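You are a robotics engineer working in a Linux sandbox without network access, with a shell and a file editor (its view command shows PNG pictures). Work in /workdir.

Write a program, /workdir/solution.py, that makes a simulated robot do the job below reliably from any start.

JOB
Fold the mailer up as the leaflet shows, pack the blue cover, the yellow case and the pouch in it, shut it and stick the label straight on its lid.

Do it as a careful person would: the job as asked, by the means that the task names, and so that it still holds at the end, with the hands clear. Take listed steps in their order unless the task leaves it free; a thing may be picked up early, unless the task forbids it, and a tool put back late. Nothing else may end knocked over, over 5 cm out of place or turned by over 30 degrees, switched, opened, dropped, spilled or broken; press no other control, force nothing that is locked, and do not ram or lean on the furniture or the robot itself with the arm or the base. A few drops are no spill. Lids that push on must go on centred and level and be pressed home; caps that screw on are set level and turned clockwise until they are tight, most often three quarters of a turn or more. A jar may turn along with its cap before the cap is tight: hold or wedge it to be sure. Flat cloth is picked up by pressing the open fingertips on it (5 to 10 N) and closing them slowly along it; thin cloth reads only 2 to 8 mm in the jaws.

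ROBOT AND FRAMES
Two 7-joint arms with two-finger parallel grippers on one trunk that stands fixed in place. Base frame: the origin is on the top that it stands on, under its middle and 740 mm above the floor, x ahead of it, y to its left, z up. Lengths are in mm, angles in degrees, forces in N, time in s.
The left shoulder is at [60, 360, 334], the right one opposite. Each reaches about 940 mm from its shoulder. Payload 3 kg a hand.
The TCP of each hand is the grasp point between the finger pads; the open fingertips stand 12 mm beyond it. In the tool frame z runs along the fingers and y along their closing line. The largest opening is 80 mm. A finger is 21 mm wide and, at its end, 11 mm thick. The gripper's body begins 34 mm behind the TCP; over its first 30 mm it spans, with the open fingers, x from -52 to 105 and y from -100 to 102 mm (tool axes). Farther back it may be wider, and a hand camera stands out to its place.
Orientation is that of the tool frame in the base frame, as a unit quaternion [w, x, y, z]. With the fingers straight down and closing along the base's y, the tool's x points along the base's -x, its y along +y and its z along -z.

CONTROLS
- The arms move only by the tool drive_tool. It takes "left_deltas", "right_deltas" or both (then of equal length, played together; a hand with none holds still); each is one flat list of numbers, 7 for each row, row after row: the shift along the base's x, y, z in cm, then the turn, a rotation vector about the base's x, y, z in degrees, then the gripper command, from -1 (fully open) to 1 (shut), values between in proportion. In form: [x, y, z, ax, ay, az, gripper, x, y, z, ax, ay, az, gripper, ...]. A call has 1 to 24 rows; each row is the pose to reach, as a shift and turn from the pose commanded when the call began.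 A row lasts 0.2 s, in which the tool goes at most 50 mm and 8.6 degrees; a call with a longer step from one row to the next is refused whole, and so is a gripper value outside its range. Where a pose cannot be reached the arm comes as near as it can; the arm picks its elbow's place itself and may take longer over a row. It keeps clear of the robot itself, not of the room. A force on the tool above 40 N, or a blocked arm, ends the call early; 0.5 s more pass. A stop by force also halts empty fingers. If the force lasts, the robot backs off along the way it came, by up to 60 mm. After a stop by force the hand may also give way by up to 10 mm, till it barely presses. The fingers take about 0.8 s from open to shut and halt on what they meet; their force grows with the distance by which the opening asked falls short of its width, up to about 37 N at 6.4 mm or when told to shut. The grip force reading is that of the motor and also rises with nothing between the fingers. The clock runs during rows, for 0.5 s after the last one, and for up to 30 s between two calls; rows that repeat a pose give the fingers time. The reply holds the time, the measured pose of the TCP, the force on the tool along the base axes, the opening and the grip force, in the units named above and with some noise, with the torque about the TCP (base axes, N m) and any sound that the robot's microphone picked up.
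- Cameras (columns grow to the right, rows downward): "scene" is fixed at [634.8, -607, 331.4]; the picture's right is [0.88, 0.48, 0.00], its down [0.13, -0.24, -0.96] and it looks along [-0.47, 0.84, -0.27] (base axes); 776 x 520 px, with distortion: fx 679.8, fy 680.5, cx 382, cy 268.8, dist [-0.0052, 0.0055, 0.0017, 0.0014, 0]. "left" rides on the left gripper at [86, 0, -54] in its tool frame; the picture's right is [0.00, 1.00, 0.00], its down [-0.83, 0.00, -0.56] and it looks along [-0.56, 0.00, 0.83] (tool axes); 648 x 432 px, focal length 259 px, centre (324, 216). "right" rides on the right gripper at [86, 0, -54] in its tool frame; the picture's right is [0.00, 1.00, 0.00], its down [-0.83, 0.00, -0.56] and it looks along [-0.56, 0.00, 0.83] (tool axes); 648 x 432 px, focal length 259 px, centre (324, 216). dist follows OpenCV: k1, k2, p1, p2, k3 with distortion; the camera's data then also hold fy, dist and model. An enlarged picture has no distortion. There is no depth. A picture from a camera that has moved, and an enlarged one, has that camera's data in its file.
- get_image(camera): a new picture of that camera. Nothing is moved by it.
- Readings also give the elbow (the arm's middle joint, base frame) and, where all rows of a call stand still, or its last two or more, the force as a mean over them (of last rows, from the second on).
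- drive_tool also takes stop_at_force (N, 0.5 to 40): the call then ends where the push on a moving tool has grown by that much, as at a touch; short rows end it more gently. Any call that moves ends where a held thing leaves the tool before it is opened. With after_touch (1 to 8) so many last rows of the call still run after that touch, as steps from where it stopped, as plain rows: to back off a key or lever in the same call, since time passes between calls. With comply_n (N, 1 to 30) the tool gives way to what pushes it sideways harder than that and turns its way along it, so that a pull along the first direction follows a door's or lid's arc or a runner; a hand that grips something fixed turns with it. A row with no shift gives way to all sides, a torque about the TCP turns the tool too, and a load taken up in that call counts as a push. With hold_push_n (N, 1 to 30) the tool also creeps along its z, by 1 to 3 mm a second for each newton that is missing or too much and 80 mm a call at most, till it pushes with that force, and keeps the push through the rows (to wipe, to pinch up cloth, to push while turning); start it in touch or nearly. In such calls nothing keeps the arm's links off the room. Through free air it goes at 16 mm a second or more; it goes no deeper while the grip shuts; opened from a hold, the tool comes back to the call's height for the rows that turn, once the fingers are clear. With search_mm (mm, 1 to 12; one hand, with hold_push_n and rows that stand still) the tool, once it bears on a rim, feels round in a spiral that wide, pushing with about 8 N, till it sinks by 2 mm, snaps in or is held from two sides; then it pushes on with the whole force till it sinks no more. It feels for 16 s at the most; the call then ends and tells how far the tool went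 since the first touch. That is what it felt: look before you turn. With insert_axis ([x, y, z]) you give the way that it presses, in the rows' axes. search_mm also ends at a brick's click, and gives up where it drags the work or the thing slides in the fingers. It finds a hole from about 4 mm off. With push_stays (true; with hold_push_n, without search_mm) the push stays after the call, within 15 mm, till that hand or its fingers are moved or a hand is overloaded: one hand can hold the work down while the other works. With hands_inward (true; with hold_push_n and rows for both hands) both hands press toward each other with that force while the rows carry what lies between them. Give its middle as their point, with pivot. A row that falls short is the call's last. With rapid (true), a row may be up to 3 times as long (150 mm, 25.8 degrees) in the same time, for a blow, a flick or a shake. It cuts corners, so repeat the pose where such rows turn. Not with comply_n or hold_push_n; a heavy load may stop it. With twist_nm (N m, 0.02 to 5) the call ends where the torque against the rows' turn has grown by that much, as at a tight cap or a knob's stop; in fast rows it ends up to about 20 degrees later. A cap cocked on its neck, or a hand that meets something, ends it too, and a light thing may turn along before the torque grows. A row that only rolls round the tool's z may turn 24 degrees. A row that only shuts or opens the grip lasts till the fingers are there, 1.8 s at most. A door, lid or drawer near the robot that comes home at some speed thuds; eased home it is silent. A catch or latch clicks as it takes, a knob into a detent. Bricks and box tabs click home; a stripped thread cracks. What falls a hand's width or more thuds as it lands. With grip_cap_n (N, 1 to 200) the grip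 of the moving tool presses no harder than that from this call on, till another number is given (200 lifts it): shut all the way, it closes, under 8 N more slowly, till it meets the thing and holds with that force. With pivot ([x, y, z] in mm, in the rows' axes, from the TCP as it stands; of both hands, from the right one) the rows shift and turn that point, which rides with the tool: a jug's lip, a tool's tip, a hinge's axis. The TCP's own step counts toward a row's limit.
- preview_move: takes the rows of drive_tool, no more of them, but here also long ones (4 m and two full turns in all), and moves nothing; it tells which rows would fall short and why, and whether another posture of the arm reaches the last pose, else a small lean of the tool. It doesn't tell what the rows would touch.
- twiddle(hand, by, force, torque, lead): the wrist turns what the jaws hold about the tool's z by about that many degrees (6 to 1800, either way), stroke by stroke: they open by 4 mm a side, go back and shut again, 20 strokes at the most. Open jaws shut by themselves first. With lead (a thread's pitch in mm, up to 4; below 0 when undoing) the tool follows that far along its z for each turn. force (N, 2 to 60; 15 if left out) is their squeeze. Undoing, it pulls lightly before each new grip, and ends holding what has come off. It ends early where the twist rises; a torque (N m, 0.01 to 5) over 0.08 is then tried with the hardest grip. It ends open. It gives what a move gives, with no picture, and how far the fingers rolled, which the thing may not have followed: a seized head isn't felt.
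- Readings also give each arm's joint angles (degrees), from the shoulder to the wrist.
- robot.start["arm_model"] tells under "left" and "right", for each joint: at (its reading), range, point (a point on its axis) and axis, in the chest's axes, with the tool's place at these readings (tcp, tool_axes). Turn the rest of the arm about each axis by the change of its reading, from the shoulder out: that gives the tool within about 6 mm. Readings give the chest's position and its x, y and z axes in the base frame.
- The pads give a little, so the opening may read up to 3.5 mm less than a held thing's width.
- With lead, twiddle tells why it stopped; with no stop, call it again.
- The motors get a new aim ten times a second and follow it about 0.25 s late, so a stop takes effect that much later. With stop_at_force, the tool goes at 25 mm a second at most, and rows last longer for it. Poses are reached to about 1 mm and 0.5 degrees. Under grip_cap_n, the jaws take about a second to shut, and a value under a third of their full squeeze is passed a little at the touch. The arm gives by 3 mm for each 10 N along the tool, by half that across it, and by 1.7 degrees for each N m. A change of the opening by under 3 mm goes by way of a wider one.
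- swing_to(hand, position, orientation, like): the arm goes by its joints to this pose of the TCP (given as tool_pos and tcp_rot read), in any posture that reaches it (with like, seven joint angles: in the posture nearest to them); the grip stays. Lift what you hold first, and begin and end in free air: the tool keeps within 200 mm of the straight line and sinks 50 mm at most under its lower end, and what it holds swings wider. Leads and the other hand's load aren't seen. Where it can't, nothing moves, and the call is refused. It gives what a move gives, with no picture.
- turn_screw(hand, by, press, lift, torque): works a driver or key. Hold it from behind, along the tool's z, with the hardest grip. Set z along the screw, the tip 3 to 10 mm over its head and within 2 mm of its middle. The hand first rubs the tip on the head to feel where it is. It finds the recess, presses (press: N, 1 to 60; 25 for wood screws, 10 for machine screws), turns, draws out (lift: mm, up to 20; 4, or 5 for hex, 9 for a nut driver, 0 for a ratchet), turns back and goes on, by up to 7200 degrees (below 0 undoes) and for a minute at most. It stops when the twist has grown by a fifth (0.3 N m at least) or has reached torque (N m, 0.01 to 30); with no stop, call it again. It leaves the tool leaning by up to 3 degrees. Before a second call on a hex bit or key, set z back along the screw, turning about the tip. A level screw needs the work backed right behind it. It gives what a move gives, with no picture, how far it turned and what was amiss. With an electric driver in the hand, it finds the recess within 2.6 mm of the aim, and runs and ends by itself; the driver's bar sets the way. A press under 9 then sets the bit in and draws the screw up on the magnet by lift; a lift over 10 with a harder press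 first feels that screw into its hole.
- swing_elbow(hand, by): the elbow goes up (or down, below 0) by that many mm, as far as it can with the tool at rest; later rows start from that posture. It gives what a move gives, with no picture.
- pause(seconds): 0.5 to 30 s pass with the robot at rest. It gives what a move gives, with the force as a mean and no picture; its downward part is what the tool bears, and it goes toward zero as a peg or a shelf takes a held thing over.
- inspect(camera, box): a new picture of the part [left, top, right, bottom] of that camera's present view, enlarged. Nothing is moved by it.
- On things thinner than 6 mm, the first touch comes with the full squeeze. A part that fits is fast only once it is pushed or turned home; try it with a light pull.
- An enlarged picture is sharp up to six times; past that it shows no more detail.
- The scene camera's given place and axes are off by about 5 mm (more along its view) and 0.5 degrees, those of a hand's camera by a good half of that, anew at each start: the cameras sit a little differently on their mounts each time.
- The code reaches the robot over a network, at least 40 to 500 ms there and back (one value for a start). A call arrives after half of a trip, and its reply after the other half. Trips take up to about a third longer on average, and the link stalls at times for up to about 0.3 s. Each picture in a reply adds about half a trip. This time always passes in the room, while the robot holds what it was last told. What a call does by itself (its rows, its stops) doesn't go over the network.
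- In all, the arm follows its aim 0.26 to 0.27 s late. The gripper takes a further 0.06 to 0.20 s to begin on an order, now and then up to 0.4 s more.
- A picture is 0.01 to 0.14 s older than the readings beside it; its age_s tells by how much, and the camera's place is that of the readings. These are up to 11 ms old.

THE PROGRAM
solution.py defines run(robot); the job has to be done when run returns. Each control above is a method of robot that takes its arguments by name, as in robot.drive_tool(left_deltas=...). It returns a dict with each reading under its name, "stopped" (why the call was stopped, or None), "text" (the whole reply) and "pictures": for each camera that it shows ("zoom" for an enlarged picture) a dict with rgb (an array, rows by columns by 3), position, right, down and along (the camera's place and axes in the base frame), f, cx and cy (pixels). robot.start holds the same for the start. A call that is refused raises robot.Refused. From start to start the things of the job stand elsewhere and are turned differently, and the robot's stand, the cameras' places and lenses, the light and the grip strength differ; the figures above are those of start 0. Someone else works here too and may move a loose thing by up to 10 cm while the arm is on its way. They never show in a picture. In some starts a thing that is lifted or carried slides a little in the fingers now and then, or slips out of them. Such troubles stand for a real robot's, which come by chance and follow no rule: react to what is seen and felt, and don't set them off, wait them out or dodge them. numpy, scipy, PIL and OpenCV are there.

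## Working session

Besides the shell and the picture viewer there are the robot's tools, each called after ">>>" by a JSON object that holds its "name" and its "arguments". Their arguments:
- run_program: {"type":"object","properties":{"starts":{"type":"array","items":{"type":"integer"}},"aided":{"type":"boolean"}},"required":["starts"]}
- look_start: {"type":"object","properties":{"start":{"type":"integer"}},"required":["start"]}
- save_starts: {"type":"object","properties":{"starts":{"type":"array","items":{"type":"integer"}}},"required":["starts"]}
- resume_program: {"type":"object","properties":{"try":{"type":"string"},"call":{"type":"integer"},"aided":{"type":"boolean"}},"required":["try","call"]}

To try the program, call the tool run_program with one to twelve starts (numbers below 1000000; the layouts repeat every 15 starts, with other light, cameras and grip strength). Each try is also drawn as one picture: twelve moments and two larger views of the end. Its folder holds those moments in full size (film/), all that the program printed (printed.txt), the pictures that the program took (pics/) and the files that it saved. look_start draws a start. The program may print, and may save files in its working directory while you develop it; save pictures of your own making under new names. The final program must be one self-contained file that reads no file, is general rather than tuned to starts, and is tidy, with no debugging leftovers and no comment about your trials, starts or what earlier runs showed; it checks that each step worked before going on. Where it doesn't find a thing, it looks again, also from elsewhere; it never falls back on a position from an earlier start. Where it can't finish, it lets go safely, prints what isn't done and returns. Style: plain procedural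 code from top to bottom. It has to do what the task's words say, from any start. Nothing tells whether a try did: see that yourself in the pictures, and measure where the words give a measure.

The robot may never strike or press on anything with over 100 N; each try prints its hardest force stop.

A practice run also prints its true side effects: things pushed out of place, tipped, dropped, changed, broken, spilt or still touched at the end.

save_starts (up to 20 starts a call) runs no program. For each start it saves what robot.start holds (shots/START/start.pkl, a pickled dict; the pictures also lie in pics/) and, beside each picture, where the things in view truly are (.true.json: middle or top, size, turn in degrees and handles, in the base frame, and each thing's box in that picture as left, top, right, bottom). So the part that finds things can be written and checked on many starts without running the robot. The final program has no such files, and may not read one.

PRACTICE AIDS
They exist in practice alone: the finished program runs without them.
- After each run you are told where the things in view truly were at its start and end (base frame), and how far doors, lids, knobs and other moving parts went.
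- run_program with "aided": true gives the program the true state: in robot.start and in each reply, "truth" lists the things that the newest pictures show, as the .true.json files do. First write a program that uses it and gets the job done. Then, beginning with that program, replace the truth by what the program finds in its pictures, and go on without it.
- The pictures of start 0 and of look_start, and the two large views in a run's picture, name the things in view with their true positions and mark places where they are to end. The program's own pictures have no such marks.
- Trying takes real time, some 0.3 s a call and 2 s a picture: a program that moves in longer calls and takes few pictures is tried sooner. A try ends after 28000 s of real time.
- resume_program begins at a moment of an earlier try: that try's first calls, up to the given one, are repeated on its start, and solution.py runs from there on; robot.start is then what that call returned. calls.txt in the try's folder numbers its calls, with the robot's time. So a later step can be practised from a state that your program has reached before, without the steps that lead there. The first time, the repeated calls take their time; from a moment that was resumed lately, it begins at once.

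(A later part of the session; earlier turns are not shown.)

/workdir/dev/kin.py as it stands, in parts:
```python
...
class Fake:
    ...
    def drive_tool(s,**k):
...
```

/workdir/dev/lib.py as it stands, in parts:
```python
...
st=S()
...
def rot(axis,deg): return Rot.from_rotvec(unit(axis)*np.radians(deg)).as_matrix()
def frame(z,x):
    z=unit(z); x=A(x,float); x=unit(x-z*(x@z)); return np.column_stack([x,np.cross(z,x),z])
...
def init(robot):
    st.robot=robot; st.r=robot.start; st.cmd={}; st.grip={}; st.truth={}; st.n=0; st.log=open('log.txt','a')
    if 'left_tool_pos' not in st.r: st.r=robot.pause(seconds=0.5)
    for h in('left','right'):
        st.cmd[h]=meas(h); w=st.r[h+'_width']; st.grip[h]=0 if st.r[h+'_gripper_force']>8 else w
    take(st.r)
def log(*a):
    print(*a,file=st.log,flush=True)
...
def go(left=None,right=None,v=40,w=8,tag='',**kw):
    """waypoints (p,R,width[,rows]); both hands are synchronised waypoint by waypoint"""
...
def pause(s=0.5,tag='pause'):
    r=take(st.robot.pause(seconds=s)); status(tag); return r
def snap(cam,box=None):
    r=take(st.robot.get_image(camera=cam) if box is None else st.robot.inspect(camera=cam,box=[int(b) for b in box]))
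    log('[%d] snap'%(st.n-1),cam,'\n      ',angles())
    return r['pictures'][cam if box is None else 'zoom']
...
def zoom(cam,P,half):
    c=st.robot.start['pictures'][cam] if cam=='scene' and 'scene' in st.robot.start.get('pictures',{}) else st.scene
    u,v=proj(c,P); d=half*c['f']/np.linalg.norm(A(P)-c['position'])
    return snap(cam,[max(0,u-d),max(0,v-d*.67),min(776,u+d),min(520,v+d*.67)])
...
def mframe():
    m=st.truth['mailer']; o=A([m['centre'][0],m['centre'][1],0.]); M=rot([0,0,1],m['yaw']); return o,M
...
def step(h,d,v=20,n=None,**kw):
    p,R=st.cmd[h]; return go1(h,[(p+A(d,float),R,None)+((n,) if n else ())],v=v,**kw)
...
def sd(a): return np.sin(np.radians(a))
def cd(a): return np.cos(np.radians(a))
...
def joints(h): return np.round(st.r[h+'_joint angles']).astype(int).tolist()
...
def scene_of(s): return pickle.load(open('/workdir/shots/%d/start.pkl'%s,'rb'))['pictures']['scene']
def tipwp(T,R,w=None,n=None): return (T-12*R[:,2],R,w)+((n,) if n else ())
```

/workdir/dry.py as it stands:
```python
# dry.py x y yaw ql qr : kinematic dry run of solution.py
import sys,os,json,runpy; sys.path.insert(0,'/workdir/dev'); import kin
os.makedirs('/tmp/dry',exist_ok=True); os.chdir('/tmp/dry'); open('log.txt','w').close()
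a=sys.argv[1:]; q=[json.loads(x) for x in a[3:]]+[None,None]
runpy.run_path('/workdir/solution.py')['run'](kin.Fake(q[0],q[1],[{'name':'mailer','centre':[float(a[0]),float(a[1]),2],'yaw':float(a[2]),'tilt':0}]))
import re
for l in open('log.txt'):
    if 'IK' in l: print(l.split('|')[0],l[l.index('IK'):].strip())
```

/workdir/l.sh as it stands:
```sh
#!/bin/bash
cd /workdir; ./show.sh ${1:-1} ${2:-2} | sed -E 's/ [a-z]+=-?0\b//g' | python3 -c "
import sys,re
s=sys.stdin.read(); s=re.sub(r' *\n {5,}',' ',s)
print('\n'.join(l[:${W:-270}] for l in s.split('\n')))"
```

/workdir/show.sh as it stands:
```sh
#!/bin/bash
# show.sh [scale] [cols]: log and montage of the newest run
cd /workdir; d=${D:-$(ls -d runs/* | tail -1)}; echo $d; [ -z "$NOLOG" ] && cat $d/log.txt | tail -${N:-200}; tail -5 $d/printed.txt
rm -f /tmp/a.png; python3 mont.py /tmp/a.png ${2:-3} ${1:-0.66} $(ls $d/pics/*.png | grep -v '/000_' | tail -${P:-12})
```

>>> {"name": "run_program", "arguments": {"starts": [11], "aided": true}}

```text
start 11: the program ran to its end; ended at 53 s after 26 calls; force stops 0; side effects: order box is still touched; picture: runs/022_start11/film.png
truly, at the start (base frame, mm): mailer middle [254.0, 264.0, 2.0], turned 91.0 degrees; blue cover middle [135.0, -120.0, 14.0], turned 88.0 degrees; mailer inside top [250.0, 263.0, 3.0], turned 91.0 degrees; yellow case middle [212.0, -122.0, 14.0], turned 88.0 degrees; pouch middle [285.0, -124.0, 14.0], turned 88.0 degrees; label middle [233.0, 601.0, 75.0], turned 101.0 degrees; mailer right front ear middle [341.0, 397.0, 2.0], turned to -0.0 degrees (shut 90.0, open 0.0); mailer right inner wall middle [250.0, 473.0, 2.0], turned to 0.0 degrees (shut 90.0, open 0.0); mailer right wall top middle [251.0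, 438.0, 2.0], turned to 0.0 degrees (shut 90.0, open 0.0); mailer right outer wall middle [251.0, 403.0, 2.0], turned to -0.0 degrees (shut 90.0, open 0.0); mailer front wall middle [345.0, 265.0, 2.0], turned to -0.0 degrees (shut 90.0, open 0.0); label feeder middle [196.0, 594.0, 38.0], turned 101.0 degrees; mailer left front ear middle [346.0, 134.0, 2.0], turned to -0.0 degrees (shut 90.0, open 0.0); mailer right back ear middle [162.0, 393.0, 2.0], turned to 0.0 degrees (shut 90.0, open 0.0)
truly, at the end (base frame, mm): mailer middle [315.0, 334.0, 1.0], turned -180.0 degrees; blue cover middle [135.0, -120.0, 14.0], turned 88.0 degrees; mailer inside top [315.0, 330.0, 3.0], turned -180.0 degrees; yellow case middle [212.0, -122.0, 14.0], turned 88.0 degrees; pouch middle [285.0, -124.0, 14.0], turned 88.0 degrees; label middle [233.0, 601.0, 75.0], turned 101.0 degrees; mailer front wall middle [315.0, 425.0, 2.0], turned to 0.2 degrees (shut 90.0, open 0.0); mailer lid middle [316.0, 155.0, 2.0], turned to -0.0 degrees (shut 90.0, open 0.0); mailer tuck flap middle [316.0, 70.0, 2.0], turned to -0.1 degrees (shut 90.0, open 0.0); mailer left lid wing middle [436.0, 155.0, 2.0], turned to 0.1 degrees (shut 90.0, open 0.0); mailer right front ear middle [184.0, 423.0, 2.0], turned to 0.1 degrees (shut 90.0, open 0.0); mailer right outer wall middle [175.0, 334.0, 2.0], turned to -0.0 degrees (shut 90.0, open 0.0); mailer back wall middle [315.0, 244.0, 2.0], turned to -0.0 degrees (shut 90.0, open 0.0); mailer left front ear middle [446.0, 424.0, 2.0], turned to 0.4 degrees (shut 90.0, open 0.0); mailer right wall top middle [140.0, 334.0, 2.0], turned to 0.0 degrees (shut 90.0, open 0.0); mailer left outer wall middle [455.0, 335.0, 2.0], turned to 0.2 degrees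 (shut 90.0, open 0.0)
truly, parts that move: mailer right front ear turns from 90 (shut) to 0 (open) degrees: -0 at the start, -0 to 0.1 on the way, 0.1 at the end; mailer right inner wall turns from 90 (shut) to 0 (open) degrees: 0 at the start, 0 to 0 on the way, 0 at the end; mailer right wall top turns from 90 (shut) to 0 (open) degrees: 0 at the start, 0 to 0 on the way, 0 at the end; mailer right outer wall turns from 90 (shut) to 0 (open) degrees: -0 at the start, -0.1 to -0 on the way, -0 at the end; mailer front wall turns from 90 (shut) to 0 (open) degrees: -0 at the start, -0.6 to 0.2 on the way, 0.2 at the end; mailer left front ear turns from 90 (shut) to 0 (open) degrees: -0 at the start, -0 to 0.4 on the way, 0.4 at the end; mailer right back ear turns from 90 (shut) to 0 (open) degrees: 0 at the start, 0 to 0.1 on the way, 0.1 at the end; mailer left inner wall turns from 90 (shut) to 0 (open) degrees: 0 at the start, 0 to 0 on the way, 0 at the end
```

```bash
cd /workdir; N=42 ./l.sh 0.66 3
```

```text
runs/022_start11 M[315, 334, 2] y180 t0
[8 t20]  | L [479.4, 478.8, 153.8] F[-0.2, -0.6, -0.7] w39.8 | R [402.3, -147.9, 302.0] F[0.2, 0.0, 0.3] w0.1 M[315, 335, 2] y-180 t0
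[9 t23] swing q=[-30.4, -15.2, 19.8, 172.2, 53.3, 42.3, -148.1] | L [324.7, 371.5, 118.4] F[0.3, 0.2, -0.4] w39.8 M[315, 335, 2] y-180 t0
[10 t25]  | L [297.7, 375.3, 25.1] F[0.4, -0.8, 0.1] w59.5 | R [402.3, -147.7, 302.1] F[-0.2, -0.8, -0.3] w0.1 M[315, 335, 2] y-180 t0
[11 t26] touch | L [296.1, 370.8, 18.6] F[0.4, 1.3, 0.4] w59.5 | R [402.3, -147.8, 302.0] F[0.3, 0.2, -0.3] w0.1 STOP:touch M[315, 335, 2] y-180 t0
   resync left [ 0.  -0.2 -0.7]
[12 t28] hold | L [296.1, 370.6, 17.9] F[-1.6, 4.9, 23.7] w59.5 | R [402.2, -147.9, 302.1] F[0.2, 0.0, -0.0] w0.1 M[315, 335, 1] y-180 t0
[13 t32]  | L [296.1, 370.5, 17.9] F[-1.9, 4.5, 22.8] w59.5 | R [373.8, 12.3, 90.7] F[0.3, -0.6, -0.8] w0.1 M[315, 335, 1] y-180 t0
[14 t33]  | L [296.1, 370.4, 17.9] F[-2.9, 4.4, 21.5] w59.5 | R [374.9, 11.6, 6.0] F[0.3, 0.0, -0.2] w0.1 M[315, 335, 1] y-180 t0
[15 t36]  | L [296.3, 370.9, 17.9] F[-1.2, 5.8, 21.8] w59.5 | R [375.4, 43.5, 18.5] F[0.8, -5.4, 3.1] w0.1 M[315, 335, 1] y-180 t0
[16 t38] 50 | L [296.3, 370.7, 17.9] F[-0.3, 7.3, 22.1] w59.5 | R [361.7, 125.3, 170.2] F[0.3, 0.1, 0.7] w0.1 M[315, 335, 1] y-180 t0
[17 t41] 95 | L [296.3, 370.6, 17.9] F[0.0, 6.7, 22.6] w59.5 | R [347.4, 282.8, 219.3] F[-0.7, 0.7, 1.0] w0.1 M[315, 335, 1] y-180 t0
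[45, 27, 20, 110, 129, 27, 28]
[18] snap scene M[315, 335, 1] y-180 t0
[19 t44] down | L [296.3, 370.4, 17.9] F[-0.2, 6.1, 26.8] w59.5 | R [342.7, 264.0, 54.2] F[-0.6, 0.3, 0.9] w0.1 M[315, 335, 1] y-180 t0
[20 t46] 121 | L [296.3, 370.3, 17.9] F[-0.4, 5.2, 26.0] w59.5 | R [343.9, 292.0, 56.4] F[-1.1, -0.2, -0.5] w0.1 M[315, 335, 1] y-180 t0
[21 t47] 146 | L [296.4, 370.3, 17.9] F[0.0, 5.1, 26.8] w59.5 | R [343.2, 309.6, 43.8] F[0.5, -0.2, 0.4] w0.1 M[315, 335, 1] y-180 t0
[22 t48] 161 | L [296.4, 370.3, 17.9] F[-0.6, 5.1, 27.4] w59.5 | R [344.0, 315.5, 34.1] F[-0.5, 0.1, 0.0] w0.1 M[315, 335, 1] y-180 t0
[53, 53, 17, 89, 127, 16, 25]
[23] snap scene M[315, 335, 1] y-180 t0
[24 t51] back | L [296.4, 370.2, 17.9] F[-0.6, 4.4, 27.6] w59.5 | R [343.0, 238.1, 46.8] F[-0.7, -0.2, 1.0] w0.1 M[315, 335, 1] y-180 t0
[25 t53]  | L [296.4, 370.2, 17.9] F[-2.6, 2.8, 27.4] w59.5 | R [344.8, 120.1, 67.7] F[0.8, -0.4, -0.1] w0.1 M[315, 334, 1] y-180 t0
[26] snap scene M[315, 334, 1] y-180 t0
```

View /tmp/a.png

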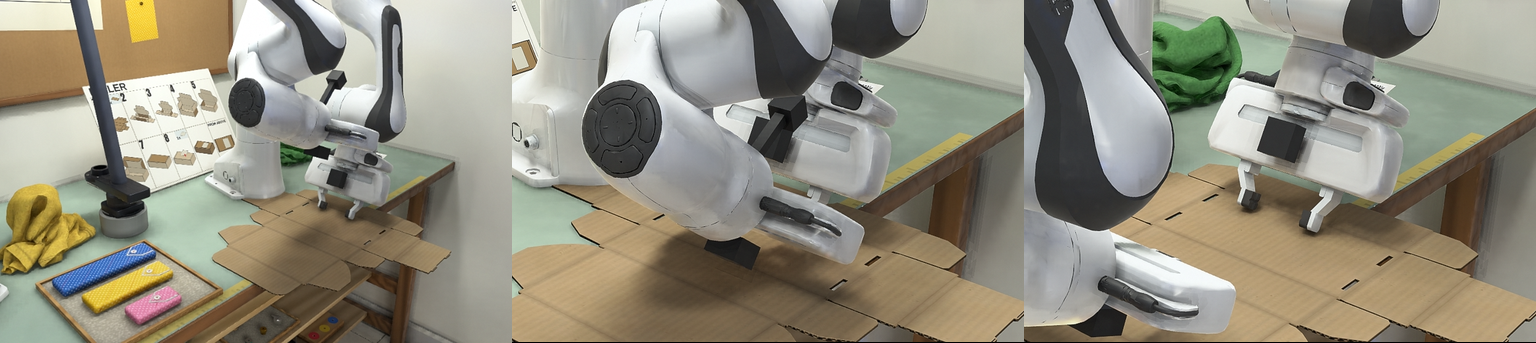

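```bash
cd /workdir; cat > solution.py <<'E'
import sys; sys.path.insert(0,'/workdir/dev')
from lib import *
def run(robot):
    init(robot); st.scene=scene_of(11)
    o,M=mframe(); X,Y,Z=M.T
    def aim(p,l=0): return rot(Y,-l)@frame(-Y*cd(p)-Z*sd(p),Z)
    def P(x,r,t): return o+x*X+59*Y+1.5*Z+r*(Y*cd(t)+Z*sd(t))
    R1=aim(48,18); log(R1[:,2]@X)
    go(right=[tipwp(P(-62,256,0)+80*Z,R1,0)])
    go(right=[tipwp(P(-62,256,0)-19*Z,R1)],v=20); go(right=[tipwp(P(-62,233,0)-19*Z,R1),tipwp(P(-62,220,0),R1)],v=6)
    def Q(t): return tipwp(P(-62+t*.3,215,t),aim(np.interp(t,[10,60],[48,22]),np.interp(t,[10,50],[18,0])))
    go(right=[Q(t) for t in range(5,51,5)],v=20,tag='50')
    go(right=[Q(t) for t in range(55,96,5)],v=20,tag='95')
    log(joints('right')); snap('scene')
    def C(t):
        R=aim(np.interp(t,[100,140],[22,35])); return tipwp(P(-30,48,t)+1.5*(Y*sd(t)-Z*cd(t))+10.5*R[:,0]*np.clip((t-90)/40,0,1),R)
    go(right=[C(92)],v=15,tag='down')
    for a,b in((95,121),(125,146),(150,161)):
        go(right=[C(t) for t in range(a,b,5)],v=8,tag=str(b))
    log(joints('right')); zoom('scene',o+60*Z,250)
    go(right=[C(t) for t in range(150,59,-10)],v=15,tag='back')
    step('right',120*Y+20*Z); zoom('scene',o+60*Z,250)
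E
python3 dry.py 315 335 180 | cut -c1-120 | head -3; grep -v '|' /tmp/dry/log.txt | head -1
```

```text
[1 t0]   IKr: err0 margin35 q[39, 18, 2, 139, 87, 40, 60]
[2 t0]   IKr: err0 margin37 q[34, 35, 7, 131, 95, 38, 46]
[3 t0]   IKr: err0 margin44 q[29, 35, 16, 128, 92, 32, 51]
0.22964438035431925
```

>>> {"name": "resume_program", "arguments": {"try": "022_start11", "call": 12, "aided": true}}

```text
start 11: the program ran to its end; ended at 54 s after 14 calls; force stops 0; side effects: order box is still touched; order box flap is still touched; picture: runs/023_start11/film.png
truly, at the start (base frame, mm): mailer middle [254.0, 264.0, 2.0], turned 91.0 degrees; blue cover middle [135.0, -120.0, 14.0], turned 88.0 degrees; mailer inside top [250.0, 263.0, 3.0], turned 91.0 degrees; yellow case middle [212.0, -122.0, 14.0], turned 88.0 degrees; pouch middle [285.0, -124.0, 14.0], turned 88.0 degrees; label middle [233.0, 601.0, 75.0], turned 101.0 degrees; mailer right front ear middle [341.0, 397.0, 2.0], turned to -0.0 degrees (shut 90.0, open 0.0); mailer right inner wall middle [250.0, 473.0, 2.0], turned to 0.0 degrees (shut 90.0, open 0.0); mailer right wall top middle [251.0, 438.0, 2.0], turned to 0.0 degrees (shut 90.0, open 0.0); mailer right outer wall middle [251.0, 403.0, 2.0], turned to -0.0 degrees (shut 90.0, open 0.0); mailer front wall middle [345.0, 265.0, 2.0], turned to -0.0 degrees (shut 90.0, open 0.0); label feeder middle [196.0, 594.0, 38.0], turned 101.0 degrees; mailer left front ear middle [346.0, 134.0, 2.0], turned to -0.0 degrees (shut 90.0, open 0.0); mailer right back ear middle [162.0, 393.0, 2.0], turned to 0.0 degrees (shut 90.0, open 0.0)
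truly, at the end (base frame, mm): mailer middle [316.0, 336.0, 1.0], turned -179.0 degrees; blue cover middle [135.0, -120.0, 14.0], turned 88.0 degrees; mailer inside top [316.0, 332.0, 3.0], turned -179.0 degrees; yellow case middle [212.0, -122.0, 14.0], turned 88.0 degrees; pouch middle [285.0, -124.0, 14.0], turned 88.0 degrees; label middle [233.0, 601.0, 75.0], turned 101.0 degrees; mailer front wall middle [315.0, 426.0, 2.0], turned to 0.2 degrees (shut 90.0, open 0.0); mailer back wall middle [317.0, 293.0, 29.0], turned to 119.9 degrees (shut 90.0, open 0.0); mailer lid middle [316.0, 317.0, 113.0], turned to -21.3 degrees (shut 90.0, open 0.0); mailer right front ear middle [183.0, 423.0, 2.0], turned to 0.1 degrees (shut 90.0, open 0.0); mailer right outer wall middle [176.0, 334.0, 2.0], turned to -0.0 degrees (shut 90.0, open 0.0); mailer right back ear middle [186.0, 286.0, 30.0], turned to -9.3 degrees (shut 90.0, open 0.0); mailer right lid wing middle [196.0, 315.0, 114.0], turned to 0.1 degrees (shut 90.0, open 0.0); mailer left front ear middle [446.0, 427.0, 2.0], turned to 0.5 degrees (shut 90.0, open 0.0); mailer right wall top middle [141.0, 333.0, 2.0], turned to 0.0 degrees (shut 90.0, open 0.0); mailer left outer wall middle [456.0, 338.0, 1.0], turned to -0.2 degrees (shut 90.0, open 0.0)
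truly, parts that move: mailer right front ear turns from 90 (shut) to 0 (open) degrees: -0 at the start, -0 to 0.1 on the way, 0.1 at the end; mailer right inner wall turns from 90 (shut) to 0 (open) degrees: 0 at the start, 0 to 0 on the way, 0 at the end; mailer right wall top turns from 90 (shut) to 0 (open) degrees: 0 at the start, 0 to 0 on the way, 0 at the end; mailer right outer wall turns from 90 (shut) to 0 (open) degrees: -0 at the start, -0.2 to -0 on the way, -0 at the end; mailer front wall turns from 90 (shut) to 0 (open) degrees: -0 at the start, -0.5 to 0.2 on the way, 0.2 at the end; mailer left front ear turns from 90 (shut) to 0 (open) degrees: -0 at the start, -0 to 0.5 on the way, 0.5 at the end; mailer right back ear turns from 90 (shut) to 0 (open) degrees: 0 at the start, -23.6 to 0.1 on the way, -9.3 at the end; mailer left inner wall turns from 90 (shut) to 0 (open) degrees: 0 at the start, 0 to 0 on the way, 0 at the end
```

```bash
cd /workdir; N=42 ./l.sh 0.66 3
```

```text
runs/023_start11
0.22964438035431925
[1 t31]  | L [296.1, 370.5, 18.0] F[-2.9, 4.8, 24.1] w59.6 | R [377.3, 9.0, 89.7] F[0.1, -0.5, -0.5] w0.0 M[315, 334, 1] y-180 t0
[2 t33]  | L [296.1, 370.4, 18.0] F[-1.9, 4.7, 24.2] w59.6 | R [378.9, 11.8, -10.1] F[2.3, -0.4, 0.8] w0.0 M[315, 334, 1] y-180 t0
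[3 t35]  | L [296.3, 371.4, 18.0] F[-1.5, 8.8, 23.5] w59.6 | R [383.7, 38.5, 10.3] F[3.8, -16.0, 1.7] w0.0 M[316, 335, 1] y-179 t0 bw=1 l=4 tft=1
[4 t38] 50 | L [295.8, 370.3, 18.1] F[-1.9, 4.5, 24.4] w59.5 | R [362.5, 123.9, 169.7] F[0.1, -1.7, -0.5] w0.0 M[314, 334, 1] y179 t0 bw=39 l=17 tft=5
[5 t41] 95 | L [295.8, 370.2, 18.1] F[-1.7, 5.2, 23.7] w59.5 | R [348.5, 282.2, 220.0] F[-0.1, -1.2, 0.8] w0.0 M[314, 334, 1] y179 t0 bw=85 l=15 tft=4
[44, 27, 21, 110, 129, 27, 29]
[6] snap scene M[314, 334, 1] y179 t0 bw=85 l=15 tft=4
[7 t44] down | L [295.9, 370.1, 18.1] F[-2.6, 5.5, 22.8] w59.5 | R [343.0, 262.8, 55.1] F[-0.1, -3.1, 2.1] w0.0 M[314, 334, 1] y180 t0 bw=94 l=4 tft=1
[8 t46] 121 | L [296.1, 370.3, 18.1] F[-1.8, 4.3, 23.3] w59.5 | R [344.7, 286.3, 54.1] F[0.4, -9.4, -1.0] w0.0 M[315, 334, 1] y180 t0 bw=117 l=-16 tft=-4
[9 t48] 146 | L [296.3, 371.0, 17.9] F[-0.8, 5.7, 26.5] w59.6 | R [345.9, 302.5, 46.2] F[1.5, -14.7, 9.1] w0.0 M[316, 336, 1] y-179 t0 bw=137 lbe=-4 l=-41 rbe=-4 tft=-4
[10 t49] 161 | L [296.4, 371.5, 17.8] F[-0.7, 6.5, 24.8] w59.6 | R [346.5, 308.1, 41.0] F[-2.1, -20.8, 18.4] w0.0 M[316, 337, 1] y-179 t0 bw=146 lbe=-23 l=-52 rbe=-23 tft=-4
[53, 51, 16, 91, 127, 17, 26]
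[11] snap scene M[316, 337, 1] y-179 t0 bw=146 lbe=-24 l=-52 rbe=-24
[12 t52] back | L [296.4, 371.3, 17.9] F[-1.4, 5.8, 23.0] w59.6 | R [343.1, 237.2, 47.3] F[0.1, -0.4, 0.2] w0.0 M[316, 336, 1] y-179 t0 bw=120 lbe=-9 l=-22 rbe=-9
[13 t54]  | L [296.4, 371.0, 17.9] F[-2.6, 7.1, 28.8] w59.7 | R [345.4, 119.7, 68.2] F[0.6, 0.5, -1.2] w0.0 M[316, 336, 1] y-179 t0 bw=120 l=-21 rbe=-9
[14] snap scene M[316, 336, 1] y-179 t0 bw=120 lbe=-9 l=-21 rbe=-9
```

View /tmp/a.png

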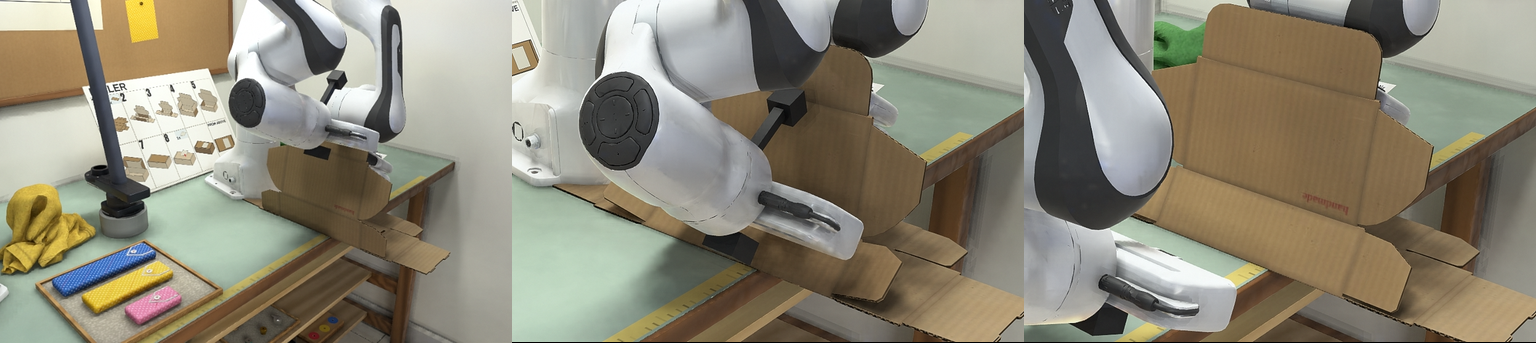

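```bash
cd /workdir
tail -8 runs/023_start11/calls.txt | cut -c1-100; cat > solution.py <<'E'
import sys; sys.path.insert(0,'/workdir/dev')
from lib import *
def run(robot):
    init(robot); st.scene=scene_of(11)
    o,M=mframe(); X,Y,Z=M.T
    def aim(p,l=0): return rot(Y,-l)@frame(-Y*cd(p)-Z*sd(p),Z)
    def P(x,r,t): return o+x*X+59*Y+1.5*Z+r*(Y*cd(t)+Z*sd(t))
    def C(t):
        R=aim(np.interp(t,[100,140],[22,30])); return tipwp(P(-30,48,t)+1.5*(Y*sd(t)-Z*cd(t))+10.5*R[:,0]*np.clip((t-90)/40,0,1),R)
    a=90
    for b in(110,120,130,140):
        go(right=[C(t) for t in range(a,b+1,5)],v=8,tag=str(b))
        go(right=[C(t) for t in range(b,59,-10)],v=15,tag='back'); a=60
    pause(20)
E
```

```text
19 44.2 s drive_tool
20 46.1 s drive_tool
21 47.7 s drive_tool
22 48.8 s drive_tool
23 48.9 s inspect
24 51.5 s drive_tool
25 53.5 s drive_tool
26 53.5 s inspect
```

>>> {"name": "resume_program", "arguments": {"try": "023_start11", "call": 19, "aided": true}}

```text
start 11: the program ran to its end; ended at 85 s after 9 calls; force stops 0; side effects: order box is still touched; order box flap is still touched; picture: runs/024_start11/film.png
truly, at the start (base frame, mm): mailer middle [254.0, 264.0, 2.0], turned 91.0 degrees; blue cover middle [135.0, -120.0, 14.0], turned 88.0 degrees; mailer inside top [250.0, 263.0, 3.0], turned 91.0 degrees; yellow case middle [212.0, -122.0, 14.0], turned 88.0 degrees; pouch middle [285.0, -124.0, 14.0], turned 88.0 degrees; label middle [233.0, 601.0, 75.0], turned 101.0 degrees; mailer right front ear middle [341.0, 397.0, 2.0], turned to -0.0 degrees (shut 90.0, open 0.0); mailer right inner wall middle [250.0, 473.0, 2.0], turned to 0.0 degrees (shut 90.0, open 0.0); mailer right wall top middle [251.0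, 438.0, 2.0], turned to 0.0 degrees (shut 90.0, open 0.0); mailer right outer wall middle [251.0, 403.0, 2.0], turned to -0.0 degrees (shut 90.0, open 0.0); mailer front wall middle [345.0, 265.0, 2.0], turned to -0.0 degrees (shut 90.0, open 0.0); label feeder middle [196.0, 594.0, 38.0], turned 101.0 degrees; mailer left front ear middle [346.0, 134.0, 2.0], turned to -0.0 degrees (shut 90.0, open 0.0); mailer right back ear middle [162.0, 393.0, 2.0], turned to 0.0 degrees (shut 90.0, open 0.0)
truly, at the end (base frame, mm): mailer middle [317.0, 335.0, 1.0], turned -178.0 degrees; blue cover middle [135.0, -120.0, 14.0], turned 88.0 degrees; mailer inside top [318.0, 331.0, 3.0], turned -178.0 degrees; yellow case middle [212.0, -122.0, 14.0], turned 88.0 degrees; pouch middle [285.0, -124.0, 14.0], turned 88.0 degrees; label middle [233.0, 601.0, 75.0], turned 101.0 degrees; mailer front wall middle [314.0, 425.0, 2.0], turned to 0.2 degrees (shut 90.0, open 0.0); mailer back wall middle [319.0, 295.0, 27.0], turned to 126.9 degrees (shut 90.0, open 0.0); mailer lid middle [318.0, 322.0, 109.0], turned to -28.7 degrees (shut 90.0, open 0.0); mailer left back ear middle [450.0, 299.0, 25.0], turned to 0.0 degrees (shut 90.0, open 0.0); mailer right front ear middle [183.0, 420.0, 2.0], turned to 0.1 degrees (shut 90.0, open 0.0); mailer right outer wall middle [177.0, 330.0, 2.0], turned to -0.0 degrees (shut 90.0, open 0.0); mailer right back ear middle [188.0, 290.0, 26.0], turned to 0.1 degrees (shut 90.0, open 0.0); mailer left lid wing middle [438.0, 326.0, 109.0], turned to 0.1 degrees (shut 90.0, open 0.0); mailer right lid wing middle [198.0, 318.0, 109.0], turned to 0.1 degrees (shut 90.0, open 0.0); mailer left outer wall middle [457.0, 340.0, 1.0], turned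 to 0.0 degrees (shut 90.0, open 0.0)
truly, parts that move: mailer right front ear turns from 90 (shut) to 0 (open) degrees: -0 at the start, -0 to 0.1 on the way, 0.1 at the end; mailer right inner wall turns from 90 (shut) to 0 (open) degrees: 0 at the start, 0 to 0 on the way, 0 at the end; mailer right wall top turns from 90 (shut) to 0 (open) degrees: 0 at the start, 0 to 0 on the way, 0 at the end; mailer right outer wall turns from 90 (shut) to 0 (open) degrees: -0 at the start, -0 to -0 on the way, -0 at the end; mailer front wall turns from 90 (shut) to 0 (open) degrees: -0 at the start, -0 to 0.2 on the way, 0.2 at the end; mailer left front ear turns from 90 (shut) to 0 (open) degrees: -0 at the start, -0 to 0.5 on the way, 0.5 at the end; mailer right back ear turns from 90 (shut) to 0 (open) degrees: 0 at the start, 0 to 0.1 on the way, 0.1 at the end; mailer back wall turns from 90 (shut) to 0 (open) degrees: -0 at the start, -0 to 133.5 on the way, 126.9 at the end
```

```bash
cd /workdir; N=42 ./l.sh 0.66 3 2>/dev/null
```

```text
runs/024_start11
[1 t46] 110 | L [296.0, 370.1, 18.0] F[-1.5, 5.2, 24.6] w59.5 | R [344.1, 278.0, 54.8] F[0.2, -5.8, -1.3] w0.0 M[315, 334, 1] y180 t0 bw=109 l=-6
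[2 t47] back | L [296.0, 370.1, 18.0] F[-1.9, 4.8, 23.6] w59.5 | R [341.3, 236.8, 46.0] F[0.9, -0.7, -0.2] w0.0 M[315, 334, 1] y180 t0 bw=73 l=1 tft=-1
[3 t51] 120 | L [296.4, 370.5, 18.0] F[-1.9, 6.5, 23.5] w59.7 | R [345.3, 287.1, 55.2] F[-1.1, -9.3, -1.2] w0.0 M[315, 335, 1] y-180 t0 bw=116 l=-16
[4 t53] back | L [296.4, 370.4, 18.0] F[-0.6, 6.0, 23.3] w59.7 | R [343.0, 238.3, 47.7] F[-0.6, -0.7, -0.3] w0.0 M[315, 335, 1] y-180 t0 bw=74 l=-1 tft=-1
[5 t56] 130 | L [296.7, 371.3, 17.9] F[-2.2, 6.6, 22.6] w59.8 | R [346.4, 293.6, 53.5] F[1.0, -11.0, -0.5] w0.0 the left forearm leant on something, up to 6 N: M[316, 336, 1] y-179 t0 bw=121 l=-22
[6 t58] back | L [296.7, 371.0, 17.9] F[-3.4, 6.2, 24.5] w59.8 | R [344.5, 238.9, 46.9] F[0.1, 0.2, 0.0] w0.0 the left forearm leant on something, up to 14 N: M[316, 336, 1] y-179 t0 bw=115 l=-13
[7 t62] 140 | L [297.0, 371.2, 17.9] F[-0.2, 7.5, 23.2] w59.8 | R [345.0, 302.1, 48.7] F[-2.5, -12.6, 3.5] w0.0 the left forearm leant on something, up to 14 N: M[317, 337, 1] y-178 t0 bw=134 l=-37
[8 t65] back | L [297.0, 370.9, 17.9] F[-2.2, 6.9, 25.7] w59.8 | R [343.4, 239.1, 47.6] F[-1.1, 0.6, -0.2] w0.0 the left forearm leant on something, up to 6 N: M[317, 336, 1] y-178 t0 bw=128 l=-30
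[9 t85] pause | L [297.5, 369.4, 18.1] F[0.5, 3.5, 26.0] w59.8 | R [343.4, 239.2, 47.5] F[-0.0, 0.1, 0.0] w0.0 the left forearm leant on something, up to 7 N: M[317, 335, 1] y-178 t0 bw=127 l=-29
```

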